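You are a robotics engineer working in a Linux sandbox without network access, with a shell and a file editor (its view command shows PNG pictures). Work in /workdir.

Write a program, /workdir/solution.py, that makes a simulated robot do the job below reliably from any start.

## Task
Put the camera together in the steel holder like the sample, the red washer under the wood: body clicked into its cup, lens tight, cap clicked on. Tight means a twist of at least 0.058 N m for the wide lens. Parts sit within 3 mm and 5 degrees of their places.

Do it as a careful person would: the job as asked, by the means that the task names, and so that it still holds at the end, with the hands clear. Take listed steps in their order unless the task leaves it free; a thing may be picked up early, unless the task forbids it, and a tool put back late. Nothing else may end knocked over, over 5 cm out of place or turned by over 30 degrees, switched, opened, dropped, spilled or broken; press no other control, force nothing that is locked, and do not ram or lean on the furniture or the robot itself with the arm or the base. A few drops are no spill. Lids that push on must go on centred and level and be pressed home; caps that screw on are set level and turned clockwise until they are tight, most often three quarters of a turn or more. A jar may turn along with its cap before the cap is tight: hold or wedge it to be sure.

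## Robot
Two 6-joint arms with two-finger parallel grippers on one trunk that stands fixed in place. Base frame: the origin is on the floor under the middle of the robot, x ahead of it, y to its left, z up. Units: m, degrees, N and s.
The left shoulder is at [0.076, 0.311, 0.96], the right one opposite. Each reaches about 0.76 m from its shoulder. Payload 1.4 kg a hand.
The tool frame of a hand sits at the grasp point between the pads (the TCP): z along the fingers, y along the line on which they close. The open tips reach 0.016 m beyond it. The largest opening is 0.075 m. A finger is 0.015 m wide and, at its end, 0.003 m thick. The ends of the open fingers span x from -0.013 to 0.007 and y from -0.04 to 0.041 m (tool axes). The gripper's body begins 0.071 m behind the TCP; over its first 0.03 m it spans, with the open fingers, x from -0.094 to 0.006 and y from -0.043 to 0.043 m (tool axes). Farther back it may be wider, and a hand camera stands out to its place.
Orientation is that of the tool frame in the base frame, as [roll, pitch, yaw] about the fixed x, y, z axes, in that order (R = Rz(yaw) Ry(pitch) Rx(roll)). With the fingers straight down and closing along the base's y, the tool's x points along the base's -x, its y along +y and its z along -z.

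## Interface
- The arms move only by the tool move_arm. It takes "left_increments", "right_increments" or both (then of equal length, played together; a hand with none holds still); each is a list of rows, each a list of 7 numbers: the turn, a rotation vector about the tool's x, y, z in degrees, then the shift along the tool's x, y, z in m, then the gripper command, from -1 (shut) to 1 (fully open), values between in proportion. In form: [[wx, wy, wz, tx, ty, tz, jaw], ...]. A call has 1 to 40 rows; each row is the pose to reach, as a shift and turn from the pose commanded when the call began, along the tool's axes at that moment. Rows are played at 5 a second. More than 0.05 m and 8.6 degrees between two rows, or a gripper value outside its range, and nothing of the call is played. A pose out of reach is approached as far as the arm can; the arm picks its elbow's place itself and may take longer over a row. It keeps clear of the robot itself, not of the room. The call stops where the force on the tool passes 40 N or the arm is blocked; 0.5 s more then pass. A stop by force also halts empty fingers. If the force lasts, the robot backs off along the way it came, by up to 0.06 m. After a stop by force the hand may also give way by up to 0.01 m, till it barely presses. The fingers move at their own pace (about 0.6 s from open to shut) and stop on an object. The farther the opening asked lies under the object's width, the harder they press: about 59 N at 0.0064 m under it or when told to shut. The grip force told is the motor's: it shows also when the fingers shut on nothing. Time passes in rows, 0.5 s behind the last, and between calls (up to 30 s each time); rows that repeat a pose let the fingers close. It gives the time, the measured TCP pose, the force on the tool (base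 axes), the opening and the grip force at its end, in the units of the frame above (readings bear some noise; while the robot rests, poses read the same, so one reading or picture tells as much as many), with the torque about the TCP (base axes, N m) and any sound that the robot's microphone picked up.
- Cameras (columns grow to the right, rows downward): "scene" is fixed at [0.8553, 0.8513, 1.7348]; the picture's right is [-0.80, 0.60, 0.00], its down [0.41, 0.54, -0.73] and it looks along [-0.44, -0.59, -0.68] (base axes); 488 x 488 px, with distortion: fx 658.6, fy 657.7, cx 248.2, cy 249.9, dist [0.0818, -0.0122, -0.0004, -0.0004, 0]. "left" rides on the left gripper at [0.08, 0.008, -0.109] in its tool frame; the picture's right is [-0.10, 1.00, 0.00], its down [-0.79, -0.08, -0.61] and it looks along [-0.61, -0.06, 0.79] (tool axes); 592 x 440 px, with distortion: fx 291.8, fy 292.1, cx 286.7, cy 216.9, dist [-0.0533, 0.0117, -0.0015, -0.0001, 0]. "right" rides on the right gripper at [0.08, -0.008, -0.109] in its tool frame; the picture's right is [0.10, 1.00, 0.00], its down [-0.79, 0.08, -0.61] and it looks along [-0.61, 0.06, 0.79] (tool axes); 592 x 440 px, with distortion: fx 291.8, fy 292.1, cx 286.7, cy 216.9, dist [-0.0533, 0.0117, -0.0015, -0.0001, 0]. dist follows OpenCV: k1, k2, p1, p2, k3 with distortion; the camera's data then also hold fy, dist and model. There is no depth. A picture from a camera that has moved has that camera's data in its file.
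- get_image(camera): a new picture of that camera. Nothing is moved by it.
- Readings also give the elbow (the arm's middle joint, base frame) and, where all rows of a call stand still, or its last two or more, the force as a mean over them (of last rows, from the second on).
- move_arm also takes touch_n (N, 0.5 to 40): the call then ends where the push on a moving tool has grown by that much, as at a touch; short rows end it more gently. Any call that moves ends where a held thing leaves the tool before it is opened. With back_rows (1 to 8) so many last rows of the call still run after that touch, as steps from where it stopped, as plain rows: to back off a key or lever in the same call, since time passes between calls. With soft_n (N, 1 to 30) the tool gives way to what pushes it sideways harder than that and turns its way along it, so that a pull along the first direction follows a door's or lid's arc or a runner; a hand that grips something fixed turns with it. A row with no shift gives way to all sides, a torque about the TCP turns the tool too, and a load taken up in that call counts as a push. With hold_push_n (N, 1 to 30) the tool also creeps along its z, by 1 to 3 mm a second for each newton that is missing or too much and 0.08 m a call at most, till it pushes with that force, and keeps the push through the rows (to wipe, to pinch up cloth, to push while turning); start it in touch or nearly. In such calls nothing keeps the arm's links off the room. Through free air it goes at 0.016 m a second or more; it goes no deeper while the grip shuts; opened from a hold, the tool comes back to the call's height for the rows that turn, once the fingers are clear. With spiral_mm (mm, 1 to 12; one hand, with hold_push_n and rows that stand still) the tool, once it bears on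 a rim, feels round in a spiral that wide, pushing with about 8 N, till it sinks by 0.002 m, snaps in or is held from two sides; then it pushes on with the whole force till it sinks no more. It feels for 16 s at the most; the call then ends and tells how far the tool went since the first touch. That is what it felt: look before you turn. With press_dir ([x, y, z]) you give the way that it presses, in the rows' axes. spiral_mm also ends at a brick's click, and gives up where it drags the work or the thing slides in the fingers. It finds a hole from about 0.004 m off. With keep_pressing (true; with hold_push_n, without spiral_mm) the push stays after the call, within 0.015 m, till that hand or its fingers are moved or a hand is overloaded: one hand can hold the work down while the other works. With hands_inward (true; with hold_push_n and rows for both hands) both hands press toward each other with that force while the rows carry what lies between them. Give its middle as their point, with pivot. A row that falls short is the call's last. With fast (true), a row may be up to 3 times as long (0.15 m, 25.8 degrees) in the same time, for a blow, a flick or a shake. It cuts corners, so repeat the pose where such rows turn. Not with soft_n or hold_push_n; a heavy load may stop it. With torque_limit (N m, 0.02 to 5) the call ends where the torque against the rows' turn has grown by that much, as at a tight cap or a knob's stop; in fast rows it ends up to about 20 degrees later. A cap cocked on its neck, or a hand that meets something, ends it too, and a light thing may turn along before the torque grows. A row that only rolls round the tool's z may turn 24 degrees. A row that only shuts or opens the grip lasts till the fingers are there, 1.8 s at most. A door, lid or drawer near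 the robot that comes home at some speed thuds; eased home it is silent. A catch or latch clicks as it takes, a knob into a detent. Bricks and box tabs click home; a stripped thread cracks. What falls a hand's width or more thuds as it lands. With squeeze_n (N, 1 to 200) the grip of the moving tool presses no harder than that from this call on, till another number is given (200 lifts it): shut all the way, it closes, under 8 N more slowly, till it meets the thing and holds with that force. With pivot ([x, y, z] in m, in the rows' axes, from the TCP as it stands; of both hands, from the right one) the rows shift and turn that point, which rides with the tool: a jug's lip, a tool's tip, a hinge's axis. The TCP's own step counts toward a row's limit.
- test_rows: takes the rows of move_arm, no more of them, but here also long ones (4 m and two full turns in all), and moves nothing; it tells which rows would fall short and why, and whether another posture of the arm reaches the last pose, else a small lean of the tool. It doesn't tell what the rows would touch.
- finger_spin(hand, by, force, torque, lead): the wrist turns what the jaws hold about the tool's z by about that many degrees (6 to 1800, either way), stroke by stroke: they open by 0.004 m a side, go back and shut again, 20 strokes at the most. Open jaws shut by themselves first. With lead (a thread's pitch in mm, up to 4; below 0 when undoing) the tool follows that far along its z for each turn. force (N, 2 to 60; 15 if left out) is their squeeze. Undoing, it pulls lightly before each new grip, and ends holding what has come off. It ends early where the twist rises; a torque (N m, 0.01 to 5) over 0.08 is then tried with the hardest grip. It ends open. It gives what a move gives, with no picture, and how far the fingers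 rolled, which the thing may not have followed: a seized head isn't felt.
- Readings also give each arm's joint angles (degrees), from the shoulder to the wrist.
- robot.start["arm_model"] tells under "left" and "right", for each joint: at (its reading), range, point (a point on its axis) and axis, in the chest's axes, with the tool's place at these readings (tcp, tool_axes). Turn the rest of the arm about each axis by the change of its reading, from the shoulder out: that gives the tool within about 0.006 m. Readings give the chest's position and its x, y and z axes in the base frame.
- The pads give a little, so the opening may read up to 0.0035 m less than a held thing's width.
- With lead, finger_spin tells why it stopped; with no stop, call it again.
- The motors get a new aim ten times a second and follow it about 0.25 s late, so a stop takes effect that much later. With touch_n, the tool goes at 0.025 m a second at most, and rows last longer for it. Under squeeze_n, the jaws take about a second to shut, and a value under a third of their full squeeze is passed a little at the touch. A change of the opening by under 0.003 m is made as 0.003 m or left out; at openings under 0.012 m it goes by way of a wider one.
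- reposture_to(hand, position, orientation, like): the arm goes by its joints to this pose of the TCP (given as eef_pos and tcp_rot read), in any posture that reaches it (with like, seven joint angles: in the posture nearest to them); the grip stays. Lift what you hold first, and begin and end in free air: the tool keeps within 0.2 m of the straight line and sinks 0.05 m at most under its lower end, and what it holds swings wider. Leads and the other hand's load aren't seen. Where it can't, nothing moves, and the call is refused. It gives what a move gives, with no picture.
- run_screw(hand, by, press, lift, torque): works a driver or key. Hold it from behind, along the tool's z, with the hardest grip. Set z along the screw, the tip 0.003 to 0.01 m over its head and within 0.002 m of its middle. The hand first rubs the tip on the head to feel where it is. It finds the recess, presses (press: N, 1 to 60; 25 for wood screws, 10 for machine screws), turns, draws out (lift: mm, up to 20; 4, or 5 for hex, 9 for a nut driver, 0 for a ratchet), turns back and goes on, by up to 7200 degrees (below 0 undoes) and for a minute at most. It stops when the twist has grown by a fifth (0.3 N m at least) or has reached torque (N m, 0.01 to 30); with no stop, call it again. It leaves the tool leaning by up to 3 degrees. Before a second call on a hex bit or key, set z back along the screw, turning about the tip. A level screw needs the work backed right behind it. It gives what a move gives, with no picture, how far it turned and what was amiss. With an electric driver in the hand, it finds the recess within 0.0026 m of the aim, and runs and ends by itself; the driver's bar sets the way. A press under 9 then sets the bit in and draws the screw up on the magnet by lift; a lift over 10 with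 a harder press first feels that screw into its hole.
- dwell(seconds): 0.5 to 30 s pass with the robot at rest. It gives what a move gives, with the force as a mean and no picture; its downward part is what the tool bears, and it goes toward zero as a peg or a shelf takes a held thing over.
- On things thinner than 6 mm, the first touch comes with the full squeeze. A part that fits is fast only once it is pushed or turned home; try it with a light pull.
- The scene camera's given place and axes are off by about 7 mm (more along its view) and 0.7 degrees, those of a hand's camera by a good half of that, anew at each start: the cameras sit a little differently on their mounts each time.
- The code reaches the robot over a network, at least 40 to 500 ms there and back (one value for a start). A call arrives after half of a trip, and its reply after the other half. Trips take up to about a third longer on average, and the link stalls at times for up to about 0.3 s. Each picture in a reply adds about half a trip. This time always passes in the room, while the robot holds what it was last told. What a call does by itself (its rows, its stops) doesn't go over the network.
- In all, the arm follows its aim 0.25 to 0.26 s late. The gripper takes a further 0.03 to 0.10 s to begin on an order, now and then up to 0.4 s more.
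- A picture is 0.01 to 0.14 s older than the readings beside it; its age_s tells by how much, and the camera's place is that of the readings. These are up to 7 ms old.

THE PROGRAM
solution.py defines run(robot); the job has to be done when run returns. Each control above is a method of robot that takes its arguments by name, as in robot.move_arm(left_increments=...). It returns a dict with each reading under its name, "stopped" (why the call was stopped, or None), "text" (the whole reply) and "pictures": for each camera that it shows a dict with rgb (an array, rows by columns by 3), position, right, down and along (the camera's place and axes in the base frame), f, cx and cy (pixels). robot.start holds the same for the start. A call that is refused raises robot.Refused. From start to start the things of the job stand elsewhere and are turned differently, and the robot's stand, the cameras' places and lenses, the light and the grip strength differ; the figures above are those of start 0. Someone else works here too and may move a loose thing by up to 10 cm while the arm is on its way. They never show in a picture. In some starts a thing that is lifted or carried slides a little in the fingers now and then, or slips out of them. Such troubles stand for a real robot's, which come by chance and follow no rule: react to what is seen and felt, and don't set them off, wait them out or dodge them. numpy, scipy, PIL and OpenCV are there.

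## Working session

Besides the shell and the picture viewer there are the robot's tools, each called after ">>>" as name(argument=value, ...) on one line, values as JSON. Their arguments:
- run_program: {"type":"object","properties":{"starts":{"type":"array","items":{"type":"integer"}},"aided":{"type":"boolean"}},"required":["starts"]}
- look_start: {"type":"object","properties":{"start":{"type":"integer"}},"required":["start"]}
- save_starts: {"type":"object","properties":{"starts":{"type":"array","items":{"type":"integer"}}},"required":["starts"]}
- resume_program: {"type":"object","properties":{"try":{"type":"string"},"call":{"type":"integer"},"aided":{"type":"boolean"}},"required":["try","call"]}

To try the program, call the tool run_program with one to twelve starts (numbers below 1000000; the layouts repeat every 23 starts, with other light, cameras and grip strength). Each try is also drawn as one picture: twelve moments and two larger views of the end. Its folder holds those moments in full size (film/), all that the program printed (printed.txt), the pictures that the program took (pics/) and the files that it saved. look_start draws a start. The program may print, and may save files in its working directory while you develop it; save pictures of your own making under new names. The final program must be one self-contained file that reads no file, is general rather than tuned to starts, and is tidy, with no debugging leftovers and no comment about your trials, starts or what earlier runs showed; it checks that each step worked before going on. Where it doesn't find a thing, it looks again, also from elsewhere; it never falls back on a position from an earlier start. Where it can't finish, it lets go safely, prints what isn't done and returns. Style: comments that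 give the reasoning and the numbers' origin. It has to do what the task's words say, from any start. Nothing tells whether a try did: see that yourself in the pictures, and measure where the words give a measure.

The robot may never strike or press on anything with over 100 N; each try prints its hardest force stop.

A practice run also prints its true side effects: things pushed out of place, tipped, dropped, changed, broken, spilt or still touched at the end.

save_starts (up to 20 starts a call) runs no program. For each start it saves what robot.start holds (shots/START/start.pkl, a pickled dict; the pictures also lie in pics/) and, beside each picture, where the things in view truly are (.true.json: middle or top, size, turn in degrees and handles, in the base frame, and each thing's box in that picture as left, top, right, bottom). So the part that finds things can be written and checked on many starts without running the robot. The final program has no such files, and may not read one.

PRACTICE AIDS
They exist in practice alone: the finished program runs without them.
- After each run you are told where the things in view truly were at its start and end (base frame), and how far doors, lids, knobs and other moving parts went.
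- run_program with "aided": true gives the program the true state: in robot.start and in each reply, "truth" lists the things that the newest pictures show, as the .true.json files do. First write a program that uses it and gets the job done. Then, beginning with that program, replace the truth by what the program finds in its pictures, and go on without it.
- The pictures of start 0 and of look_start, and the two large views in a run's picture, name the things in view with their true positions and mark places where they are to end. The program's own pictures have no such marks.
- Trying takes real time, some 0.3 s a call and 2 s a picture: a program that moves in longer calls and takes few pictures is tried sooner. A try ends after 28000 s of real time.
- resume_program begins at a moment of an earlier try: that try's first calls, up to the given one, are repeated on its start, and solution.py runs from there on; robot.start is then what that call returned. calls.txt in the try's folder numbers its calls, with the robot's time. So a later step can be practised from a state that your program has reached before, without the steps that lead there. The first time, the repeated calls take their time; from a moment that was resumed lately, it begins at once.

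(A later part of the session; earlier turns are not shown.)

```bash
cd /workdir; cat src/h_job.py
```

```text
# ---------------------------------------------------------------- the job

# Squeeze (N) on each part, and its weight (N), which the soft arm has to be led against.
SQUEEZES = {"cup": 25, "body": 50, "washer": 18, "wood": 50, "plate": 20, "lens": 20, "cap": 12}
WEIGHTS = {"cup": 0.2, "body": 0.4, "washer": 0, "wood": 1.0, "plate": 0.2, "lens": 0.15, "cap": 0}
# How far over its seat (mm) a part rests until it is clicked or screwed down.
PROUD = {"body": 1.5, "lens": 2.8, "cap": 1}
# Places on the board (m) to look at: side, x, y. The first four cover the board and the table just before it.
VIEWS = [("left", -0.08, 0.22), ("left", -0.07, 0.02), ("right", -0.07, -0.02), ("right", -0.08, -0.2),
         ("left", -0.12, 0.33), ("left", 0.06, 0.3), ("left", -0.14, 0.1), ("left", 0.07, 0.1),
         ("right", -0.14, -0.1), ("right", -0.12, -0.32), ("right", 0.07, -0.07), ("right", 0.04, -0.33)]
# How a held part may have slid between the pads since the last picture (mm, degrees): as a rule, and at worst.
SEATED = spread_of([0.3, 0.3, 0.4], [0.1, 0.1, 1])
CREPT, SLID = spread_of([0.7, 0.05, 0.7], [0.2, 1.5, 0.2]), spread_of([6, 0.3, 6], [2, 15, 2])


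class Stuck(Exception):
    """The job can't be carried on."""


class Job:
    def __init__(self, robot):
        self.world = World(robot, {side: Arm(robot, side) for side in SIDES})
        self.hands = {side: Hand(self.world, side) for side in SIDES}
        self.hand, self.done = self.hands["left"], []
        # How far the lens has been turned on its thread (degrees).
        self.turned = 0
        # Whether the part wouldn't go in as it is held now. Its roll between the pads shows in no picture.
        self.bad_grip = False

    def use(self, side):
        """The hand that works next; the other one waits out at its side. A watching hand came last and leaves first."""
        self.other().park()
        self.hand = self.hands[side]
        self.other().park()
        return self.hand

    def other(self):
        return next(hand for hand in self.hands.values() if hand is not self.hand)

    def loose(self):
        return [name for name in SEATS if name not in self.world.built() and name != self.hand.held]

    def has_snapped(self, name):
        return name in ("body", "cap") and any("snap" in arm.sounds for arm in self.world.arms.values())

    # ------------------------------------------------------------ looking

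    def survey(self):
        world = self.world
        for hand in self.hands.values():
            hand.arm.jump(hand.rest)
            hand.parked = not hand.arm.adrift
        if not any(find_board(world, world.picture(camera)) for camera in ("scene", "scene", "left", "right")):
            raise Stuck("the kit board is nowhere to be seen")
        for i, (side, x, y) in enumerate(VIEWS):
            if i < 4 or any(name not in world.state for name in SEATS):
                self.view(side, carry(world.pose("board"), [x, y, 0]), 0.28, 30)

    def view(self, side, target, distance, slope, aside=0, least=1.15):
        """Looks at a place, if that can be done, and brings all loose parts in sight up to date."""
        tool = view_pose(self.world, side, target, distance, slope, aside)
        if tool is not None:
            hand = self.use(side)
            hand.arm.opening = OPEN
            hand.go(tool)
            review(self.world, hand.look(), self.loose(), least)

    def locate(self, name, near):
        """Looks for a part round where it was last seen and then everywhere, the second time from other angles
        and with less asked of the match."""
        board, side = self.world.pose("board"), self.hand.side
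        places = [(side, near)] + sorted(((side, carry(board, [x, y, 0])) for side, x, y in VIEWS),
                                         key=lambda view: np.linalg.norm(view[1] - near))
        for distance, slope, aside, least in [(0.26, 30, 0, 1.15), (0.2, 40, 30, 1.0), (0.3, 20, -30, 1.0)]:
            for side, target in places:
                if name in self.world.state:
                    return
                self.view(side, target, distance, slope, aside, least)
        if name not in self.world.state:
            raise Stuck(f"the {name} is nowhere to be seen")

    def sight_held(self):
        """Measures how the part sits in the fingers, with the other hand's camera too if that is watching.
        A slide that one camera can't see the other can, so each gets to have the first word on it."""
        world, name = self.world, self.hand.held
        if not self.hand.holds():
            raise Lost(f"the {name} has slipped out")
        pictures = [hand.look() for hand in (self.hand, self.other()) if not hand.parked]
        # Between the uprights the cup is too much in their shade for the other hand, but they guide it anyway.
        guided = name == "cup" and self.over_holder(name) and self.height_of(name) < TOPS[name] - 8
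        pictures = pictures[:1] if guided else pictures
        state, cov, accounts = world.state, world.cov, []
        for slide, order, handicap in [(CREPT, 1, 0), (SLID, 1, 0.1), (SLID, -1, 0.1)][:len(pictures) + 1]:
            world.state, world.cov = state, cov.copy()
            world.doubt(name, slide)
            for height in (0, TOPS[name] - self.height_of(name)) * bool(guided):
                world.confine(name, "holder", height * MM * UP, 0, GATES[name][0][1] * MM)
            worth, best = -handicap * len(pictures), 0
            for picture in pictures[::order]:
                fit = judged(world, picture, name, 4)
                worth += fit.worth
                if fit.score > 0.3:
                    world.adopt(fit)
                    best = max(best, fit.score)
            accounts.append(SimpleNamespace(worth=worth, score=best, state=world.state, cov=world.cov))
        best = max(accounts, key=lambda account: account.worth)
        world.adopt(best)
        trace("held", name, *accounts)
        if not best.score:
            raise Lost(f"the {name} can't be made out between the fingers")
        if name == "cup":
            orient_cup(world, pictures[0])

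    def watch(self):
        """The hand that holds a part sees it from one side only, so the other hand comes to look from across:
        at flat parts from higher up, for edge-on they show too little. If it stops short, it looks from there."""
        world, other = self.world, self.other()
        target = carry(world.pose("holder"), 85 * MM * UP)
        sight = heading(target - world.pose(self.hand.side + " camera")[:3, 3])
        aside = wrapped(sight + 90 - heading(target - other.arm.base), 180)
        slope = 72 if self.hand.held in ("cup", "body") else 58
        tool = view_pose(world, other.side, target, 0.22, slope, aside, arm_boxes(world, self.hand.side))
        trace("watch", sight, None if tool is None else heading(tool[:3, 2]))
        if tool is not None:
            other.arm.opening = OPEN
            with contextlib.suppress(Lost):
                other.go(tool)
            other.resync()

    def inspect(self, name, fast=False):
        """After letting go over the holder: is the part down on its seat, perched above it, or gone?
        One that has been heard or felt to come fast is on its seat, and the picture only tells where exactly."""
        world, bearer = self.world, BEARERS[name]
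        world.forget(name)
        picture = self.hand.look()
        home, proud = inverse(seat(bearer)) @ seat(name), PROUD.get(name, 0) * MM
        if fast:
            world.put(name, bearer, home, SEATED + spread_of([0, 0, 0.6], 0), local=True)
            world.fit(picture, [name])
            trace("inspect", name, "fast")
            return
        starts = [(shifted(home, above * UP), spread_of([0.7, 0.7, 1], [1, 1, 3]), 0.1) for above in {0, proud}]
        starts += [(shifted(home, proud * UP + above * MM * UP), spread_of([3, 3, 4], [8, 8, 6]), 0)
                   for above in np.arange(4, TOPS[name] - SEATS[name] + 5, 6)]
        best = best_of(world, picture, name, bearer, starts, whole=False)
        if best.worth < 0.6:
            trace("inspect", name, best)
            return
        off = twist_between(home, best.where)
        if np.linalg.norm(off[:3] - np.clip(off[2], 0, proud) * UP) < 2.2 * MM and np.linalg.norm(off[3:5]) < 4 * DEG:
            # A seated part is upright, and the body fills its cup.
            off[3:5], off[:2] = 0, off[:2] * (name != "body")
            world.put(name, bearer, twisted(home, off), SEATED, local=True)
            if proud:
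                world.doubt(name, spread_of([0, 0, 2], 0))
                world.fit(picture, [name])
        else:
            world.put(name, "board", world.pose(bearer) @ best.where, spread_of(1.5, 3))
        trace("inspect", name, best, off)

    # ------------------------------------------------------------ taking and putting

    def grip_on(self, name, move):
        """The planned grip on the part as it is now known to lie, turned as little as its symmetry allows."""
        turns = pose(np.zeros(3), spins(2, np.arange(0, 360, 1 if SYMMETRY[name] is ROUND else 180)))
        tools = self.world.pose(name) @ turns @ move.grip
        return tools[np.argmax((tools[:, :3, :3] * move.take[:3, :3]).sum((1, 2)))]

    def take(self, name, move):
        """Comes in on the part in three steps with a look at each, and stops short if it no longer lies as planned."""
        world, hand = self.world, self.use(move.side)
        hand.arm.opening = min(move.width + COMING, OPEN)
        hand.go(hand.backed(move.take))
        for back in (0.018, 0, None):
            picture = hand.look()
            if back:
                review(world, picture, [other for other in self.loose() if other != name])
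            worth = refresh(world, picture, name)
            trace("take", name, worth)
            if worth < 0.75:
                world.forget(name)
                raise Lost(f"the {name} isn't where it was")
            grip = self.grip_on(name, move)
            off = twist_between(move.take, grip)
            if np.linalg.norm(off[:3]) > 7 * MM or np.linalg.norm(off[3:]) > 7 * DEG:
                raise Lost(f"the {name} lies otherwise than was thought")
            if back is not None:
                hand.line(shifted(grip, back * way_back(grip)), 0.6 * hand.SLOW)
        if np.linalg.norm(twist_between(hand.pose(), grip)[:3]) > 12 * MM:
            raise Lost(f"something keeps the hand from the {name}")
        hand.settle(grip, carry(grip, PAD_END), 1.2 * MM, 3)
        lay = inverse(hand.pose()) @ grip @ inverse(move.grip)
        hand.fingers(0, squeeze_n=SQUEEZES[name])
        # The pads give, so the width reads up to 3.5 mm short.
        if not -4 * MM < hand.arm.width - move.width < 1.5 * MM:
            raise Lost(f"the fingers didn't close on the {name}")
        # The pads centre the part and square it up; along them it stays as it lay.
        planned, centre = inverse(move.grip), carry(move.grip, PAD_END)
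        held = shifted(planned, (carry(lay, centre) - carry(planned, centre)) * [1, 0, 1])
        world.put(name, hand.side, held, spread_of([1.5, 0.3, 1.5], [0.7, 2.5, 0.7]), local=True)
        hand.held, hand.held_width, hand.arm.load = name, hand.arm.width, WEIGHTS[name]
        self.bad_grip = False
        hand.shift(0.025 * UP, 0.6 * hand.SLOW, free=False)
        self.sight_held()

    def let_go(self):
        hand = self.hand
        hand.fingers(hand.arm.width + LEAVING + 1 * MM)
        hand.held, hand.arm.load = None, 0
        hand.draw_back()

    def still_fits(self, name, move):
        """Raises if the part has slid so far in the fingers, or the holder on the board, that the move has to be
        planned anew. A small slide is enough where the hand has little room at the move's end."""
        world, held = self.world, self.world.state[name]
        end = move.put @ inverse(move.grip)
        if move.final and np.linalg.norm((end - world.pose("holder"))[:2, 3]) > 12 * MM:
            raise Lost("the holder has been moved")
        room = hand_gaps(obstacles(world, [name]), (end @ inverse(held))[None], self.hand.arm.width)[0]
        if (np.linalg.norm(carry(held @ move.grip, PAD_END) - PAD_END) > 5 * MM or angle_between(held[:3, 2], move.grip[2, :3]) > 6
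                or room < -0.5 * MM):
            raise Lost(f"the {name} has slid in the fingers")

    def put_down(self, name, move):
        world, hand = self.world, self.hand
        rest = move.put @ inverse(move.grip)
        self.other().park()
        hand.go(shifted(move.put, 0.025 * UP))
        self.sight_held()
        self.still_fits(name, move)
        hand.line(shifted(rest, 5 * MM * UP) @ inverse(world.state[name]), 0.6 * hand.SLOW)
        self.sight_held()
        hand.line(shifted(rest, -1 * MM * UP) @ inverse(world.state[name]), hand.CREEP, free=False)
        self.let_go()
        world.put(name, "board", rest, spread_of([3, 3, 0.5], [1, 1, 5]))
        review(world, hand.look(), [name])

    def over_seat(self, name, height):
        """The tool's pose that puts the held part upright on its bearer's axis, its origin at height (mm)."""
        world, bearer = self.world, BEARERS[name]
        holder = world.pose("holder")
        part, stack = inverse(holder) @ world.pose(name), inverse(holder) @ world.pose(bearer)
        yaw = heading((turn(np.cross(part[:3, 2], UP)) @ part[:3, :3])[:, 0])
        if SYMMETRY[name] is HALF_TURN:
            yaw -= wrapped(yaw - heading(seat(name)[:3, 0]), 180)
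        centre = stack[:3, 3] + stack[:3, 2] * (height * MM - stack[2, 3])
        return holder @ pose(centre, about_z(yaw)) @ inverse(world.state[name])

    def height_of(self, name):
        return (inverse(self.world.pose("holder")) @ self.world.pose(name))[2, 3] / MM

    def over_holder(self, name):
        return np.linalg.norm((self.world.pose(name) - self.world.pose("holder"))[:2, 3]) < 30 * MM

    def line_up(self, name, move, gate, aside, tolerance):
        """Looks and corrects in turn until the part is 4 mm over a gate, on the shoulder's arc through it."""
        world, hand = self.world, self.hand
        for looks in range(5):
            arc = hand.arc(world.pose(name)[:3, 3])
            goal, before = shifted(self.over_seat(name, gate), aside + 4 * MM * arc / arc[2]), hand.arm.joints
            if np.linalg.norm(twist_between(hand.pose(), goal)[:3]) > 6 * MM:
                hand.line(goal, hand.CREEP, free=False)
            hand.settle(goal, carry(goal, world.state[name][:3, 3]), tolerance, along=arc)
            if before is hand.arm.joints:
                break
            self.sight_held()
            self.still_fits(name, move)

    def pass_gate(self, name, move, gate, play):
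        """Lowers the part just past a narrow place. If it catches there, the soft arm merely rests on it, and rubs
        round by as much as the pictures may err (2 mm). Failing that it is lifted and tried a little to each side."""
        world, hand = self.world, self.hand

        def is_through():
            self.sight_held()
            self.still_fits(name, move)
            trace("gate", name, gate, self.height_of(name))
            return self.height_of(name) < gate - 2

        for aside in np.array([(0, 0), (0, 0), (1, 0), (-1, 0), (0, 1), (0, -1)]) * 1.5 * MM:
            self.line_up(name, move, gate, np.r_[aside, 0], np.clip(0.6 * play, 0.6, 1.5) * MM)
            hand.dip(world.pose(name)[:3, 3], (self.height_of(name) - gate + 4.5) * MM)
            if is_through():
                return
            hand.rub((self.height_of(name) - gate + 4.5) * MM, 2 * MM)
            self.loosen_stack()
            if is_through():
                return
            hand.dip(world.pose(name)[:3, 3], (self.height_of(name) - gate - 4) * MM)
            self.sight_held()
        self.bad_grip = True
        raise Lost(f"the {name} won't go in")

    def put_in(self, name, move):
        hand, bottom = self.hand, SEATS[name] + RELEASES[name]
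        self.loosen_stack()
        self.other().park()
        hand.go(shifted(move.put, (TOPS[name] + 8 - bottom) * MM * UP))
        self.watch()
        self.sight_held()
        self.still_fits(name, move)
        self.turned = 0
        for gate, play in GATES[name]:
            self.pass_gate(name, move, gate, play)
        self.other().park()
        if name == "body":
            self.click_body()
        elif self.height_of(name) > bottom + 1:
            hand.line(self.over_seat(name, bottom), hand.CREEP, free=False)
        self.let_go()
        self.loosen_stack()
        self.inspect(name, self.has_snapped(name))

    def loosen_stack(self):
        """The holder stands loose on the board, and each part has some play in it: a touch may have moved them.
        Left alone, the cup stands upright within 0.6 mm of the pocket's middle."""
        world = self.world
        world.doubt("holder", spread_of([0.7, 0.7, 0], [0, 0, 0.4]))
        for name in world.built():
            world.put(name, BEARERS[name], seat(name) if name == "cup" else world.state[name], SEATED, local=True)

    # ------------------------------------------------------------ making parts fast

    def click_body(self):
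        """The body is pressed while still in the grip, which guides it; its catch takes some 15 N."""
        self.hand.shift((SEATS["body"] - self.height_of("body")) * MM * UP, self.hand.CREEP, free=False)
        for force in (18, 21, 24, 27, 30):
            if not self.has_snapped("body"):
                self.hand.arm.press(force)
                trace("press", force)

    def press_top(self, name, forces):
        """Presses on the middle of a part's top with the shut fingertips, harder each time, until it snaps."""
        world, tip = self.world, np.array([6, 0, 15.5]) * MM
        plan = plan_strokes(world, name)
        hand, axes = self.use(plan.side), (world.pose("holder") @ plan.tools[len(plan.tools) // 2])[:3, :3]

        def above(height):
            return pose(carry(world.pose(name), [0, 0, HULLS[name][:, 2].max() + height]) - axes @ tip, axes)

        hand.go(above(25 * MM))
        hand.fingers(0, squeeze_n=20)
        hand.look()
        hand.line(above(4 * MM), 0.6 * hand.SLOW)
        hand.look()
        hand.settle(above(4 * MM), carry(above(4 * MM), tip), 0.8 * MM)
        hand.line(above(0), hand.CREEP, free=False)
        for force in forces:
            if not self.has_snapped(name):
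                hand.arm.press(force)
                trace("press", force)
        hand.draw_back()
        self.loosen_stack()
        hand.fingers(OPEN)
        self.inspect(name, self.has_snapped(name))

    def tighten_lens(self):
        """Turns the lens clockwise stroke by stroke until it is felt to be tight. Its thread (1 mm a turn) takes
        1080 degrees, and 24 more bring the 0.058 N m asked for. The pads slip at 0.12 to 0.2 N m, which spares it."""
        world, plan = self.world, plan_strokes(self.world, "lens")
        hand, gap = self.use(plan.side), 2 * SHAPES["lens"][0].r + 10 * MM

        def arc():
            tools = shifted(world.pose("holder") @ plan.tools, world.pose("lens")[:3, 3] - carry(world.pose("holder"), seat("lens")[:3, 3]))
            # The last strokes are of 45 degrees, or slipping pads would walk off the lens.
            return tools[:10] if self.turned > 1020 else tools

        hand.arm.opening, twists, felt = gap, [0.02], []
        hand.go(shifted(arc()[0], 0.03 * way_back(arc()[0])))
        hand.look()
        hand.line(shifted(arc()[0], 3 * MM * UP), 0.6 * hand.SLOW)
        while True:
            self.loosen_stack()
            hand.look()
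            tools = arc()
            hand.settle(tools[0], carry(tools[0], PAD_END), 0.8 * MM, 3)
            hand.fingers(0, squeeze_n=SQUEEZES["lens"])
            if not -4 * MM < hand.arm.width - 2 * SHAPES["lens"][0].r < 1.5 * MM:
                raise Lost("the fingers didn't close on the lens")
            # One call for the whole stroke: the growth of the torque is counted from each call's start.
            start = hand.pose()
            stopped = hand.arm.follow(world.postures(hand.side, tools[1:]), 0.029, torque_limit=0.12 if any(felt[-1:]) else 0.08)
            swing = -twist_between(start, hand.pose())[5] / DEG
            self.turned += swing
            world.state["lens"] = shifted(world.state["lens"], -swing / 360 * MM * UP * (self.turned < 1100))
            # The motors' friction can hide the rise from the robot's stop. It then shows at the stroke's end,
            # against the free strokes' readings, which scatter by 0.04 N m.
            felt.append(bool(stopped) or hand.arm.twist > np.median(twists[:8]) + 0.07)
            twists.append(hand.arm.twist)
            hand.fingers(gap)
            trace("stroke", self.turned, stopped, twists[-1], felt[-1])
            if stopped and "torque" not in stopped and "left the tool" not in stopped:
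                raise Lost(stopped)
            # Friction can also feign a rise, so it has to be felt twice, and before the thread's end four times.
            if (sum(felt[-3:]) >= 2 and self.turned > 1150) or sum(felt[-5:]) >= 4:
                break
            if self.turned > 2400:
                raise Stuck("the lens turns without getting tight")
            reached = np.argmax((tools[:, :3, :3] * hand.pose()[:3, :3]).sum((1, 2)))
            hand.move(world.postures(hand.side, tools[reached::-1]), hand.BRISK)
        hand.draw_back()
        self.loosen_stack()
        self.inspect("lens", fast=self.turned > 1100)
        if self.turned > 1100 or ("lens" in world.built() and self.height_of("lens") < SEATS["lens"] + 0.3 * PROUD["lens"]):
            self.done.append("lens")

    # ------------------------------------------------------------ one part after the other

    def advance(self, name):
        """The next step for a part, from whatever state it is in."""
        world, hand = self.world, self.hand
        if name in world.built():
            if name == "lens":
                self.tighten_lens()
            elif name in PROUD and not self.has_snapped(name):
                self.press_top(name, (10, 14, 18, 22, 26) if name == "cap" else (18, 22, 26, 30))
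            else:
                self.done.append(name)
        elif name not in world.state:
            self.locate(name, self.last_seen)
        else:
            self.last_seen = world.pose(name)[:3, 3]
            move = plan_move(world, name, hand.held and hand.side, hand.held_width, 200 * bool(hand.held and self.bad_grip))
            trace("plan", name, move)
            if move is None:
                raise Stuck(f"there is no way to take the {name} from where it lies")
            if not hand.held:
                self.take(name, move)
                self.still_fits(name, move)
            (self.put_in if move.final else self.put_down)(name, move)

    def recover(self, name, again):
        """Gets the hand clear after a mishap. What it no longer holds has to be looked for again."""
        world, hand = self.world, self.hand
        self.other().park()
        hand.fingers(hand.arm.opening)
        if hand.holds() and not self.has_snapped(name):
            depth = (TOPS[name] - self.height_of(name)) * self.over_holder(name)
            # A thin ring that has tipped on the body would jam if pulled; let go, it can only slide on down.
            if depth < 2 or not (again or name in POSTS):
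                hand.shift(max(depth + 8, 0) * MM * UP, hand.CREEP, free=False)
                hand.resync()
                return
        dropped = hand.held
        hand.fingers(max(hand.arm.opening, max(hand.arm.width, hand.held_width if dropped else 0) + LEAVING))
        hand.held, hand.arm.load = None, 0
        if dropped:
            world.forget(name)
            self.last_seen = hand.pose()[:3, 3] * [1, 1, 0] + BOARD_HEIGHT * UP
        hand.draw_back()
        if name in world.built() or (dropped and np.linalg.norm(self.last_seen - world.pose("holder")[:3, 3]) < 60 * MM):
            self.loosen_stack()
            self.inspect(name, self.has_snapped(name) or (name == "lens" and self.turned > 1100))

    def install(self, name):
        self.last_seen, self.world.mishaps = self.world.pose("board")[:3, 3], []
        for arm in self.world.arms.values():
            arm.sounds = ""
        troubles = 0
        for _ in range(24):
            try:
                if troubles:
                    self.recover(name, troubles > 1)
                    troubles = 0
                self.advance(name)
            except Lost as trouble:
                print(f"{name}: {trouble}")
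                self.world.mishaps.append(self.hand.pose())
                troubles += 1
            if name in self.done:
                return
        raise Stuck(f"the {name} couldn't be fitted")

    def withdraw(self):
        """Leaves nothing in the fingers and both hands at rest, however far the job has got."""
        world, hand, name = self.world, self.hand, self.hand.held
        with contextlib.suppress(Lost):
            if name:
                self.recover(name, False)
            move = hand.held and plan_move(world, name, hand.side, hand.held_width, np.inf)
            if move:
                self.put_down(name, move)
        with contextlib.suppress(Lost):
            if hand.held:
                self.let_go()
        for each in (hand, self.other()):
            with contextlib.suppress(Lost):
                each.park()
```

```bash
cd /workdir; cat src/g_hand.py src/z_main.py src/b_kit.py; cat tools/full.py tools/sm.sh tools/f.sh
```

```text
# ---------------------------------------------------------------- moving a hand among the things

class Hand:
    """An arm that moves by true poses, looks with its camera and knows what it holds."""

    # Metres a row (five rows a second): through free air, near things, and where parts meet.
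    BRISK, SLOW, CREEP = 30 * MM, 10 * MM, 3 * MM
    # Scatter of a small correction, by joint (degrees).
    SCATTER = np.array([0.1, 0.12, 0.12, 0.15, 0.18, 0.12])

    def __init__(self, world, side):
        self.world, self.side, self.arm = world, side, world.arms[side]
        self.rest = np.array([35.0 * SIDES[side], 5, 98, 77, 0, 0])
        self.held, self.held_width, self.parked = None, 0, False

    def pose(self):
        return self.world.pose(self.side)

    def move(self, way, pace, free=True, **options):
        """Follows postures. When the base joint reverses, its motor has to cross the play first."""
        way = np.array(way, float).reshape(-1, 6)
        swing = way[-1, 0] - self.arm.joints[0]
        if abs(swing) > 0.04:
            way[:, 0] += self.world.state[self.side][13] * (np.sign(swing) * self.arm.PLAY - self.arm.lag)
        self.parked = False
        stopped = self.arm.follow(way, pace, **options)
        if stopped:
            raise Lost(stopped)
        if free:
            self.arm.learn_band()

    def line(self, goal, pace, **options):
        start = self.pose()
        twist = twist_between(start, goal)
        tools = np.array([twisted(start, share * twist) for share in np.linspace(0, 1, 9)[1:]])
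        self.move(self.world.postures(self.side, tools), pace, **options)

    def shift(self, by, pace, **options):
        self.line(shifted(self.pose(), by), pace, **options)

    def travel(self, goal):
        """Goes to a posture on the lowest arc that keeps 15 mm from everything, less only near its two ends.
        Lifting by the shoulder alone is always in reach, and a part that slips out doesn't fall far."""
        start, share = self.arm.joints, np.linspace(0, 1, 50)
        other = next(side for side in SIDES if side != self.side)
        scene, best = obstacles(self.world, [self.held]) + arm_boxes(self.world, other), None
        for lift in (0, 2, 4, 6, 9, 12, 16, 21, 27):
            across = np.clip((share - 0.1) / 0.8, 0, 1) if lift else share
            way = start + np.outer(across, goal - start)
            way[:, 1] -= lift * np.sin(np.clip(np.minimum(share, 1 - share) / 0.25, 0, 1) * np.pi / 2)
            tools = np.array([self.world.tool(self.side, joints) for joints in way])
            gap = hand_gaps(scene, tools, self.arm.width)
            if self.held:
                hull = carry(self.world.state[self.held], HULLS[self.held])
                gap = np.minimum(gap, gaps(scene, hull @ tools[:, :3, :3].transpose(0, 2, 1) + tools[:, None, :3, 3], 0).min(1))
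            from_ends = [gap[end] + 0.25 * np.linalg.norm(tools[:, :3, 3] - tools[end, :3, 3], axis=1) for end in (0, -1)]
            lack = (np.minimum(np.minimum(*from_ends), 15 * MM) - gap).max()
            if best is None or lack < best[0]:
                best = lack, way
            if lack < 1 * MM:
                break
        self.move(best[1][1:], self.BRISK)

    def go(self, tool):
        self.travel(self.world.postures(self.side, tool))

    def park(self):
        if not self.parked:
            self.travel(self.rest)
            self.parked = True

    def arc(self, point):
        """How a point that rides with the tool moves for one degree of the shoulder."""
        return about_point(joint_rates(self.arm.base, self.arm.joints), point - self.arm.read[:3, 3])[:3, 1]

    def dip(self, point, depth):
        """Lowers a point by the shoulder alone: one joint's scatter lies along its arc and so can't spoil the aim."""
        self.move(self.arm.joints - np.eye(6)[1] * depth / self.arc(point)[2], self.CREEP, free=False)

    def rub(self, depth, radius):
        """Spirals out to a radius and back, led down by depth: a part that rests on a rim sinks where it fits."""
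        angles = np.linspace(0, 4 * np.pi, 33)
        radii = radius * np.minimum(np.minimum(angles, angles[::-1]) / np.pi, 1)
        way = self.world.postures(self.side, shifted(self.pose(), np.c_[radii * np.cos(angles), radii * np.sin(angles), -depth + 0 * angles]))
        way[:, 0] += np.sign(np.gradient(way[:, 0])) * self.arm.PLAY - self.arm.lag
        self.move(way, self.CREEP / 2, free=False)

    def settle(self, goal, point, tolerance, tries=6, along=UP):
        """Corrects the pose until a point that rides with the tool is within tolerance of where goal puts it.
        The distance along the way it is to go next, and angles (1 degree as 0.25 mm), count less, and not at all
        within the arm's own scatter. Every joint that stirs adds scatter, so few are used."""
        weights = np.diag(np.r_[1, 1, 0.25, np.full(3, 0.25 * MM / DEG)])
        weights[:2, 2] = -along[:2] / along[2]
        allowed = 0.25 * MM * np.array([0, 0, 1.3, 0.7, 0.7, 0.7])
        for _ in range(tries):
            lever = point - goal[:3, 3]
            error = weights @ about_point(twist_between(self.pose(), goal)[:, None], lever)[:, 0]
            if np.linalg.norm(np.maximum(np.abs(error) - allowed, 0)) < tolerance:
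                return
            rates = weights @ about_point(joint_rates(self.arm.base, self.arm.joints), lever)
            scatter = (self.SCATTER * np.linalg.norm(rates, axis=0)) ** 2
            choices = []
            for used in list(itertools.product((0, 1), repeat=6))[1:]:
                step = np.linalg.solve((rates * used).T @ (rates * used) + (0.1 * MM) ** 2 * np.eye(6), (rates * used).T @ error)
                choices.append((np.sum((error - rates @ step) ** 2) + 0.3 * scatter @ used, step))
            self.move(self.arm.joints + min(choices, key=lambda c: c[0])[1], self.CREEP)

    def fingers(self, opening, **options):
        self.arm.set_fingers(min(opening, OPEN), **options)

    def holds(self):
        """Whether the fingers still press on the part they took."""
        return self.held is not None and abs(self.arm.width - self.held_width) < 4 * MM and self.arm.squeeze > 2

    def backed(self, tool):
        """A pose drawn back by 40 mm, or by more if something would still stand between the fingers."""
        tools = shifted(tool, np.outer([0.04, 0.055, 0.07, 0.085, 0.1], way_back(tool)))
        clear = hand_gaps(obstacles(self.world), tools, 0) > 4 * MM
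        return tools[np.argmax(clear & (leeway(self.world.postures(self.side, tools)) > -3))]

    def draw_back(self):
        self.line(self.backed(self.pose()), self.SLOW, free=False)
        self.resync()

    def resync(self):
        if self.arm.adrift:
            self.arm.jump(self.arm.joints + self.arm.band.mean(0))

    def look(self):
        """A picture, with the camera's pose corrected by the things whose places are well known."""
        world = self.world
        picture = world.picture(self.side)
        if not self.held and self.arm.width > 0.036:
            world.fit(picture, [self.side], 0.45)
        take_bearings(world, picture)
        world.hide_grippers(picture)
        return picture


def run(robot):
    job = Job(robot)
    try:
        job.survey()
        for name in SEATS:
            job.install(name)
    except (Stuck, Lost) as trouble:
        print(f"Giving up: {trouble}. Not done:", ", ".join(name for name in SEATS if name not in job.done))
    job.withdraw()


# ---------------------------------------------------------------- the kit
# Sizes (mm) were measured by fitting these shapes to close pictures. A part's origin is the middle of its
# lower face as it sits in the finished camera; the board's and the holder's lie in the board's top face.

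TABLE_HEIGHT = 0.750
BOARD_HEIGHT = 0.758

SHAPES = {
    "cup": [Solid("dark", 0.1, 35.65, r=15.4), Solid("black", 35.55, 35.75, r=10.9), Solid("black", 0, 0.2, r=6.5)],
    "body": [Solid("dark", 0, 23, r=9.9), Solid("dark", 23, 27.9, r=17.25, hy=15.4),
             Solid("dark", 27.9, 62.4, r=11), Solid("black", 62.4, 78, r=8.2)],
    "washer": [Solid("red", 0, 4, r=19, bore=11.7)],
    "wood": [Solid("wood", 0, 35, hx=25, hy=55, bore=12.2)],
    "plate": [Solid("brass", 0, 4, r=23, bore=9)],
    "lens": [Solid("dark", 0, 12.2, r=14.8), Solid("steel", 12.2, 14, r=14.6, traced=False),
             Solid("dark", 14, 14.2, r=13)],
    "cap": [Solid("blue", 0, 11.6, r=17.3)],
}
# The parts in the order of assembly, each with the height of its origin in the holder (from the sample).
SEATS = {"cup": 12, "body": 25, "washer": 53, "wood": 57, "plate": 92, "lens": 96, "cap": 105}
# What each part is centred by.
BEARERS = {"cup": "holder", "body": "cup", "washer": "body", "wood": "body", "plate": "body", "lens": "body", "cap": "lens"}
# The two rings are kept on short posts on the board, 7 mm up.
POSTS = {"washer": (-55, 205), "plate": (40, 210)}
POST_HEIGHT = 7

CUP_RINGS = np.array([7, 15, 23])
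# Points along each part's edges.
HULLS = {name: np.vstack([solid.edges(np.zeros(3), 10 * MM)[0] for solid in SHAPES[name]]) for name in SEATS}


def seat(name):
    """A part's pose in the holder. The flats of the body's flange face the two uprights."""
    return pose([0, 0, SEATS.get(name, 0) * MM], about_z(90 if name == "body" else 0))


def resting_poses(name):
    """The ways a part can lie still on a level face at the origin, each with a cost for being unsteady."""
    def all_round(height, tilt, along, cost):
        return [(pose([0, 0, height * MM], about_z(towards) @ spins(0, tilt)) @ pose([0, 0, -along * MM]), cost)
                for towards in range(0, 360, 15)]

    if name == "body":
        # It lies on a flat of its flange and on the end of its thread, 7 degrees from level.
        return all_round(15.4, 97.4, 27.9, 0)
    if name == "wood":
        return all_round(0, 0, 0, 0) + all_round(55, 90, 17.5, 3) + all_round(55, -90, 17.5, 3)
    return [(np.eye(4), 0)] + (all_round(15.4, 90, 18, 2) if name == "cup" else [])


def sample_shape():
    """The finished camera, lying on its own base with its wood (middle 74.5 mm up the stack) on edge."""
    lying = pose(np.array([12.2, -6.5, 34.7]) * MM, turn([90 * DEG, 0, 0]) @ about_z(90)) @ pose([0, 0, -74.5 * MM])
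    solids = [Solid("pale", 0, 9.4, hx=70, hy=70)]
    for name in SEATS:
        for solid in map(copy.copy, SHAPES[name]):
            solid.frame, solid.traced = lying @ seat(name) @ solid.frame, name == "wood"
            solids.append(solid)
    return solids


SHAPES["sample"] = sample_shape()
SHAPES["holder"] = ([Solid("steel", 0, 12, hx=42, hy=60), Solid("steel", 12, 24.3, hx=25, hy=25),
                     Solid("black", 24.2, 24.35, r=16)]
                    + [Solid("steel", 24.3, 52.7, hx=3.9, hy=9.9, at=(x, 0)) for x in (-20.15, 20.15)]
                    + [Solid("steel", 12, 72, r=3.55, at=(30, y)) for y in (-45, 45)])
SHAPES["board"] = [Solid("white", -8, 0, hx=125, hy=300), Solid("steel", 0, 24, r=16, bore=11.2, at=(40, 115)),
                   Solid("steel", 0, 10.9, r=11, at=POSTS["washer"], traced=False),
                   Solid("steel", 0, 10.9, r=8.3, at=POSTS["plate"], traced=False)]
# Where the holder and the sample belong on the board; the pictures correct it.
FIXTURES = {"holder": (60, 0), "sample": (48, -190)}

def body(job,r):
    try:
        if 'board' not in job.world.state: job.survey(); save(job,r,'survey')
        for n in SEATS:
            if n in job.done: continue
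            job.install(n); save(job,r,n)
    except (Stuck,Lost) as e: print('STUCK',e)
    job.withdraw()
    if r.T:
        r.get_image(camera='scene')
        for n in SEATS: LOG.append('END '+rel(r.T,n))
    _print('done',len(job.done),'calls',r.n,'lost',sum(l.startswith('##') for l in LOG))
#!/bin/bash
# summary of a batch: sm.sh 030
for d in /workdir/runs/$1_start*; do echo "== $(basename $d)"; grep -E '^##|^END|Traceback|Error' $d/trace.txt | grep -v '^## [0-9]*    !' | cut -c1-${2:-90} | awk '/^END/{printf "%s | ",substr($0,5); e=1; next} {print} END{if(e)print ""}'
awk '$2=="gate"{k=$3 $4; if(!(k in c))o[++n]=k; c[k]++} $2=="plan"{p=p" "$3"@"$1} END{for(i=1;i<=n;i++) if(c[o[i]]>1) printf "%s:%d ",o[i],c[o[i]]; print "|"p}' $d/trace.txt; done
f () 
{ 
    awk -v a=$2 -v b=$3 '{n=($1=="##")?$2:$1; sub(/!/,"",n)} n+0>=a && n+0<=b' runs/$1/trace.txt | sed -E 's/ s0\.[0-9]+//g; s/ i[01]\.[0-9]+//g' | cut -c1-135
}
```

>>> run_program(starts=[75,69,74,76,78,83,84,85], aided=true)

```text
start 75: the program ran to its end; ended at 1347 s after 461 calls; force stops 0; side effects: none; picture: runs/038_start75/film.png
truly, at the start (base frame, m): grooved cup middle [0.443, -0.005, 0.765], turned 99.0 degrees; red washer middle [0.54, 0.265, 0.767], turned -90.0 degrees; door piece middle [0.497, -0.148, 0.775], turned 77.0 degrees; brass plate middle [0.635, 0.27, 0.767], turned -90.0 degrees; camera body middle [0.537, 0.017, 0.772], turned 156.0 degrees; wide lens middle [0.528, 0.342, 0.766], turned 124.0 degrees; lens cap middle [0.472, 0.179, 0.764], turned 49.0 degrees; camera sample middle [0.643, -0.13, 0.788], turned -90.0 degrees; white kit board middle [0.595, 0.06, 0.766], turned -90.0 degrees
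truly, at the end (base frame, m): door piece middle [0.66, 0.056, 0.833], turned 95.0 degrees; brass plate middle [0.66, 0.056, 0.852], turned -176.0 degrees; wide lens middle [0.66, 0.056, 0.862], turned 6.0 degrees; lens cap middle [0.661, 0.057, 0.87], turned -19.0 degrees
truly, parts that move: left mouse button turns from 0 (shut) to 2 (open) degrees: -0 at the start, -0 to -0 on the way, -0 at the end; right mouse button turns from 0 (shut) to 2 (open) degrees: -0 at the start, -0 to -0 on the way, -0 at the end; left arrow key slides from 0 (shut) to 2 (open) mm: -0 at the start, -0 to -0 on the way, -0 at the end; right arrow key slides from 0 (shut) to 2 (open) mm: -0 at the start, -0 to -0 on the way, -0 at the end; right control key slides from 0 (shut) to 2 (open) mm: -0 at the start, -0 to -0 on the way, -0 at the end; scroll wheel turns from 0 (shut) to 360 (open) degrees: -0 at the start, -0 to -0 on the way, -0 at the end; camera antenna turns from 0 (shut) to 90 (open) degrees: 1.3 at the start, 1.3 to 1.3 on the way, 1.3 at the end; focus ring turns from 0 (shut) to 120 (open) degrees: 60 at the start, 60 to 60 on the way, 60 at the end
done 7 calls 461 lost 0

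start 69: the program ran to its end; ended at 1240 s after 452 calls; force stops 0; side effects: none; picture: runs/038_start69/film.png
truly, at the start (base frame, m): grooved cup middle [0.42, 0.341, 0.766], turned -3.0 degrees; red washer middle [0.44, 0.215, 0.767], turned -90.0 degrees; door piece middle [0.41, -0.232, 0.775], turned -95.0 degrees; brass plate middle [0.535, 0.22, 0.767], turned -90.0 degrees; camera body middle [0.395, 0.112, 0.772], turned -109.0 degrees; wide lens middle [0.481, 0.032, 0.766], turned -109.0 degrees; lens cap middle [0.364, -0.115, 0.762], turned 76.0 degrees; white kit board middle [0.495, 0.01, 0.766], turned -90.0 degrees; camera sample middle [0.543, -0.18, 0.788], turned -90.0 degrees; camera holder middle [0.555, 0.01, 0.795], turned -90.0 degrees; left mouse button middle [0.637, 0.419, 0.763], turned to -0.0 degrees (shut 0.0, open 2.0)
truly, at the end (base frame, m): grooved cup middle [0.555, 0.01, 0.788], turned -49.0 degrees; door piece middle [0.555, 0.011, 0.833], turned -91.0 degrees; brass plate middle [0.555, 0.01, 0.852], turned -86.0 degrees; wide lens middle [0.555, 0.01, 0.862], turned 142.0 degrees; lens cap middle [0.555, 0.01, 0.868], turned 173.0 degrees; camera sample middle [0.543, -0.18, 0.788], turned -90.0 degrees
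truly, parts that move: left mouse button turns from 0 (shut) to 2 (open) degrees: -0 at the start, -0 to -0 on the way, -0 at the end; right mouse button turns from 0 (shut) to 2 (open) degrees: -0 at the start, -0 to -0 on the way, -0 at the end; left arrow key slides from 0 (shut) to 2 (open) mm: -0 at the start, -0 to -0 on the way, -0 at the end; right control key slides from 0 (shut) to 2 (open) mm: -0 at the start, -0 to -0 on the way, -0 at the end; right alt key slides from 0 (shut) to 2 (open) mm: -0 at the start, -0 to -0 on the way, -0 at the end; right arrow key slides from 0 (shut) to 2 (open) mm: -0 at the start, -0 to -0 on the way, -0 at the end; scroll wheel turns from 0 (shut) to 360 (open) degrees: -0 at the start, -0 to -0 on the way, -0 at the end; camera antenna turns from 0 (shut) to 90 (open) degrees: 1.3 at the start, 1.3 to 1.3 on the way, 1.3 at the end
done 7 calls 452 lost 1

start 74: the program ran to its end; ended at 1287 s after 489 calls; force stops 0; side effects: none; picture: runs/038_start74/film.png
truly, at the start (base frame, m): grooved cup middle [0.498, 0.087, 0.776], turned -115.0 degrees; red washer middle [0.54, 0.265, 0.767], turned -90.0 degrees; door piece middle [0.533, -0.09, 0.775], turned -90.0 degrees; brass plate middle [0.635, 0.27, 0.767], turned -90.0 degrees; camera body middle [0.468, 0.151, 0.769], turned -77.0 degrees; wide lens middle [0.501, 0.024, 0.766], turned 32.0 degrees; lens cap middle [0.471, -0.08, 0.764], turned -140.0 degrees; camera sample middle [0.643, -0.13, 0.788], turned -90.0 degrees; white kit board middle [0.595, 0.06, 0.766], turned -90.0 degrees
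truly, at the end (base frame, m): grooved cup middle [0.655, 0.059, 0.788], turned -149.0 degrees; door piece middle [0.655, 0.059, 0.833], turned -91.0 degrees; brass plate middle [0.656, 0.059, 0.852], turned -64.0 degrees; wide lens middle [0.655, 0.059, 0.862], turned 31.0 degrees; lens cap middle [0.655, 0.059, 0.87], turned -120.0 degrees
truly, parts that move: left mouse button turns from 0 (shut) to 2 (open) degrees: -0 at the start, -0 to -0 on the way, -0 at the end; right mouse button turns from 0 (shut) to 2 (open) degrees: -0 at the start, -0 to -0 on the way, -0 at the end; left arrow key slides from 0 (shut) to 2 (open) mm: -0 at the start, -0 to -0 on the way, -0 at the end; right control key slides from 0 (shut) to 2 (open) mm: -0 at the start, -0 to -0 on the way, -0 at the end; right alt key slides from 0 (shut) to 2 (open) mm: -0 at the start, -0 to -0 on the way, -0 at the end; right arrow key slides from 0 (shut) to 2 (open) mm: -0 at the start, -0 to -0 on the way, -0 at the end; camera antenna turns from 0 (shut) to 90 (open) degrees: 1.3 at the start, 1.3 to 1.3 on the way, 1.3 at the end; focus ring turns from 0 (shut) to 120 (open) degrees: 60 at the start, 60 to 60 on the way, 60 at the end
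done 7 calls 489 lost 1

start 76: the program ran to its end; ended at 1323 s after 474 calls; force stops 0; side effects: none; picture: runs/038_start76/film.png
truly, at the start (base frame, m): grooved cup middle [0.413, 0.171, 0.776], turned -163.0 degrees; red washer middle [0.44, 0.115, 0.767], turned -90.0 degrees; door piece middle [0.36, 0.066, 0.774], turned -82.0 degrees; brass plate middle [0.535, 0.12, 0.767], turned -90.0 degrees; camera body middle [0.494, 0.048, 0.772], turned -70.0 degrees; wide lens middle [0.426, -0.335, 0.766], turned 141.0 degrees; lens cap middle [0.363, -0.028, 0.762], turned 11.0 degrees; white kit board middle [0.495, -0.09, 0.766], turned -90.0 degrees; camera holder middle [0.555, -0.09, 0.795], turned -90.0 degrees; camera sample middle [0.543, -0.28, 0.788], turned -90.0 degrees
truly, at the end (base frame, m): grooved cup middle [0.555, -0.091, 0.788], turned 143.0 degrees; door piece middle [0.555, -0.091, 0.833], turned -92.0 degrees; brass plate middle [0.555, -0.09, 0.852], turned -173.0 degrees; wide lens middle [0.555, -0.091, 0.862], turned -153.0 degrees; lens cap middle [0.556, -0.091, 0.87], turned 70.0 degrees; camera sample middle [0.543, -0.28, 0.788], turned -90.0 degrees
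truly, parts that move: left mouse button turns from 0 (shut) to 2 (open) degrees: -0 at the start, -0 to -0 on the way, -0 at the end; right mouse button turns from 0 (shut) to 2 (open) degrees: -0 at the start, -0 to -0 on the way, -0 at the end; camera antenna turns from 0 (shut) to 90 (open) degrees: 1.3 at the start, 1.3 to 1.3 on the way, 1.3 at the end; scroll wheel turns from 0 (shut) to 360 (open) degrees: -0 at the start, -0 to -0 on the way, -0 at the end; down arrow key slides from 0 (shut) to 2 (open) mm: -0 at the start, -0 to -0 on the way, -0 at the end; focus ring turns from 0 (shut) to 120 (open) degrees: 60 at the start, 60 to 60 on the way, 60 at the end; space key slides from 0 (shut) to 2 (open) mm: -0 at the start, -0 to -0 on the way, -0 at the end; left alt key slides from 0 (shut) to 2 (open) mm: -0 at the start, -0 to -0 on the way, -0 at the end
done 7 calls 474 lost 4

start 78: the program ran to its end; ended at 2781 s after 559 calls; force stops 0; side effects: none; picture: runs/038_start78/film.png
truly, at the start (base frame, m): grooved cup middle [0.693, 0.3, 0.776], turned 75.0 degrees; red washer middle [0.54, 0.315, 0.767], turned -90.0 degrees; door piece middle [0.495, -0.08, 0.775], turned -139.0 degrees; brass plate middle [0.635, 0.32, 0.767], turned -90.0 degrees; camera body middle [0.487, 0.159, 0.772], turned 128.0 degrees; wide lens middle [0.46, 0.37, 0.763], turned 11.0 degrees; lens cap middle [0.497, 0.083, 0.764], turned 7.0 degrees; white kit board middle [0.595, 0.11, 0.766], turned -90.0 degrees; camera sample middle [0.643, -0.08, 0.788], turned -90.0 degrees; camera holder middle [0.655, 0.11, 0.795], turned -90.0 degrees
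truly, at the end (base frame, m): grooved cup middle [0.655, 0.112, 0.79], turned 64.0 degrees; red washer middle [0.655, 0.115, 0.814], turned -152.0 degrees; door piece middle [0.655, 0.118, 0.834], turned -66.0 degrees; brass plate middle [0.657, 0.106, 0.863], turned -91.0 degrees; camera body middle [0.655, 0.116, 0.824], turned 94.0 degrees; wide lens middle [0.458, 0.37, 0.763], turned 12.0 degrees; lens cap middle [0.497, 0.083, 0.764], turned 7.0 degrees
truly, parts that move: left mouse button turns from 0 (shut) to 2 (open) degrees: -0 at the start, -0 to -0 on the way, -0 at the end; right mouse button turns from 0 (shut) to 2 (open) degrees: -0 at the start, -0 to -0 on the way, -0 at the end; right control key slides from 0 (shut) to 2 (open) mm: -0 at the start, -0 to -0 on the way, -0 at the end; right alt key slides from 0 (shut) to 2 (open) mm: -0 at the start, -0 to -0 on the way, -0 at the end; space key slides from 0 (shut) to 2 (open) mm: -0 at the start, -0 to -0 on the way, -0 at the end; camera antenna turns from 0 (shut) to 90 (open) degrees: 1.3 at the start, 1.3 to 1.3 on the way, 1.3 at the end; focus ring turns from 0 (shut) to 120 (open) degrees: 60 at the start, 60 to 60 on the way, 60 at the end; power bank button slides from 0 (shut) to 2 (open) mm: -0 at the start, -0 to -0 on the way, -0 at the end
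done 4 calls 559 lost 7

start 83: the program ran to its end; ended at 1158 s after 390 calls; force stops 0; side effects: none; picture: runs/038_start83/film.png
truly, at the start (base frame, m): grooved cup middle [0.421, 0.101, 0.776], turned 9.0 degrees; red washer middle [0.49, 0.265, 0.767], turned -90.0 degrees; door piece middle [0.447, -0.165, 0.775], turned -138.0 degrees; brass plate middle [0.585, 0.27, 0.767], turned -90.0 degrees; camera body middle [0.589, 0.348, 0.772], turned 155.0 degrees; wide lens middle [0.527, 0.179, 0.766], turned 150.0 degrees; lens cap middle [0.412, 0.199, 0.761], turned -69.0 degrees; white kit board middle [0.545, 0.06, 0.766], turned -90.0 degrees; camera sample middle [0.593, -0.13, 0.788], turned -90.0 degrees; camera holder middle [0.605, 0.06, 0.795], turned -90.0 degrees
truly, at the end (base frame, m): grooved cup middle [0.605, 0.063, 0.791], turned -26.0 degrees; door piece middle [0.605, 0.072, 0.835], turned -87.0 degrees; brass plate middle [0.594, 0.248, 0.766], turned -99.0 degrees; camera body middle [0.605, 0.07, 0.825], turned 92.0 degrees; wide lens middle [0.527, 0.179, 0.766], turned 150.0 degrees; lens cap middle [0.411, 0.199, 0.761], turned -70.0 degrees
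truly, parts that move: left mouse button turns from 0 (shut) to 2 (open) degrees: -0 at the start, -0 to -0 on the way, -0 at the end; right mouse button turns from 0 (shut) to 2 (open) degrees: -0 at the start, -0 to -0 on the way, -0 at the end; camera antenna turns from 0 (shut) to 90 (open) degrees: 1.3 at the start, 1.3 to 1.3 on the way, 1.3 at the end; left arrow key slides from 0 (shut) to 2 (open) mm: -0 at the start, -0 to -0 on the way, -0 at the end; right control key slides from 0 (shut) to 2 (open) mm: -0 at the start, -0 to -0 on the way, -0 at the end; focus ring turns from 0 (shut) to 120 (open) degrees: 60 at the start, 60 to 60 on the way, 60 at the end; power bank button slides from 0 (shut) to 2 (open) mm: -0 at the start, -0 to -0 on the way, -0 at the end; space key slides from 0 (shut) to 2 (open) mm: -0 at the start, -0 to -0 on the way, -0 at the end
done 4 calls 390 lost 14

start 84: the program ran to its end; ended at 1714 s after 546 calls; force stops 0; side effects: none; picture: runs/038_start84/film.png
truly, at the start (base frame, m): grooved cup middle [0.516, 0.183, 0.776], turned 155.0 degrees; red washer middle [0.39, 0.265, 0.767], turned -90.0 degrees; door piece middle [0.338, -0.16, 0.775], turned -133.0 degrees; brass plate middle [0.485, 0.27, 0.767], turned -90.0 degrees; camera body middle [0.444, 0.19, 0.772], turned 178.0 degrees; wide lens middle [0.342, 0.169, 0.766], turned -4.0 degrees; lens cap middle [0.346, 0.016, 0.764], turned -164.0 degrees; camera sample middle [0.493, -0.13, 0.788], turned -90.0 degrees; white kit board middle [0.445, 0.06, 0.766], turned -90.0 degrees; camera holder middle [0.505, 0.06, 0.795], turned -90.0 degrees; left mouse button middle [0.587, 0.469, 0.763], turned to -0.0 degrees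 (shut 0.0, open 2.0); computer mouse middle [0.612, 0.45, 0.762], turned 120.0 degrees; right mouse button middle [0.607, 0.482, 0.763], turned to -0.0 degrees (shut 0.0, open 2.0); camera antenna middle [0.738, 0.2, 0.817], turned to 1.3 degrees (shut 0.0, open 90.0)
truly, at the end (base frame, m): grooved cup middle [0.505, 0.06, 0.788], turned 137.0 degrees; door piece middle [0.505, 0.06, 0.833], turned -92.0 degrees; brass plate middle [0.506, 0.06, 0.852], turned 173.0 degrees; wide lens middle [0.505, 0.06, 0.862], turned -122.0 degrees; lens cap middle [0.505, 0.06, 0.87], turned -114.0 degrees; memory card middle [0.614, -0.511, 0.752], turned -75.0 degrees; parts tray middle [0.615, -0.51, 0.755], turned -90.0 degrees; camera sample middle [0.493, -0.13, 0.788], turned -90.0 degrees
truly, parts that move: left mouse button turns from 0 (shut) to 2 (open) degrees: -0 at the start, -0 to -0 on the way, -0 at the end; right mouse button turns from 0 (shut) to 2 (open) degrees: -0 at the start, -0 to -0 on the way, -0 at the end; camera antenna turns from 0 (shut) to 90 (open) degrees: 1.3 at the start, 1.3 to 1.3 on the way, 1.3 at the end; down arrow key slides from 0 (shut) to 2 (open) mm: -0 at the start, -0 to -0 on the way, -0 at the end; focus ring turns from 0 (shut) to 120 (open) degrees: 60 at the start, 60 to 60 on the way, 60 at the end; power bank button slides from 0 (shut) to 2 (open) mm: -0 at the start, -0 to -0 on the way, -0 at the end; space key slides from 0 (shut) to 2 (open) mm: -0 at the start, -0 to -0 on the way, -0 at the end; left alt key slides from 0 (shut) to 2 (open) mm: -0 at the start, -0 to -0 on the way, -0 at the end
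done 7 calls 546 lost 0

start 85: the program ran to its end; ended at 1643 s after 539 calls; force stops 0; side effects: none; picture: runs/038_start85/film.png
truly, at the start (base frame, m): grooved cup middle [0.477, 0.022, 0.776], turned 27.0 degrees; red washer middle [0.44, 0.115, 0.767], turned -90.0 degrees; door piece middle [0.401, -0.284, 0.775], turned 104.0 degrees; brass plate middle [0.535, 0.12, 0.767], turned -90.0 degrees; camera body middle [0.48, -0.065, 0.772], turned -45.0 degrees; wide lens middle [0.4, -0.153, 0.766], turned 37.0 degrees; lens cap middle [0.384, 0.068, 0.764], turned -8.0 degrees; white kit board middle [0.495, -0.09, 0.766], turned -90.0 degrees; camera sample middle [0.543, -0.28, 0.788], turned -90.0 degrees; camera holder middle [0.555, -0.09, 0.795], turned -90.0 degrees; left mouse button middle [0.637, 0.319, 0.763], turned to -0.0 degrees (shut 0.0, open 2.0); left control key middle [0.654, 0.508, 0.759], slid to -0.0 (shut 0.0, open 0.002)
truly, at the end (base frame, m): grooved cup middle [0.555, -0.091, 0.788], turned -18.0 degrees; door piece middle [0.555, -0.09, 0.833], turned -91.0 degrees; brass plate middle [0.556, -0.09, 0.852], turned -152.0 degrees; wide lens middle [0.555, -0.091, 0.862], turned 26.0 degrees; lens cap middle [0.555, -0.091, 0.868], turned -17.0 degrees; camera sample middle [0.543, -0.28, 0.788], turned -90.0 degrees
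truly, parts that move: left mouse button turns from 0 (shut) to 2 (open) degrees: -0 at the start, -0 to -0 on the way, -0 at the end; left control key slides from 0 (shut) to 2 (open) mm: -0 at the start, -0 to -0 on the way, -0 at the end; right mouse button turns from 0 (shut) to 2 (open) degrees: -0 at the start, -0 to -0 on the way, -0 at the end; down arrow key slides from 0 (shut) to 2 (open) mm: -0 at the start, -0 to -0 on the way, -0 at the end; right control key slides from 0 (shut) to 2 (open) mm: -0 at the start, -0 to -0 on the way, -0 at the end; left arrow key slides from 0 (shut) to 2 (open) mm: -0 at the start, -0 to -0 on the way, -0 at the end; scroll wheel turns from 0 (shut) to 360 (open) degrees: -0 at the start, -0 to -0 on the way, -0 at the end; camera antenna turns from 0 (shut) to 90 (open) degrees: 1.3 at the start, 1.3 to 1.3 on the way, 1.3 at the end
done 7 calls 539 lost 4
```

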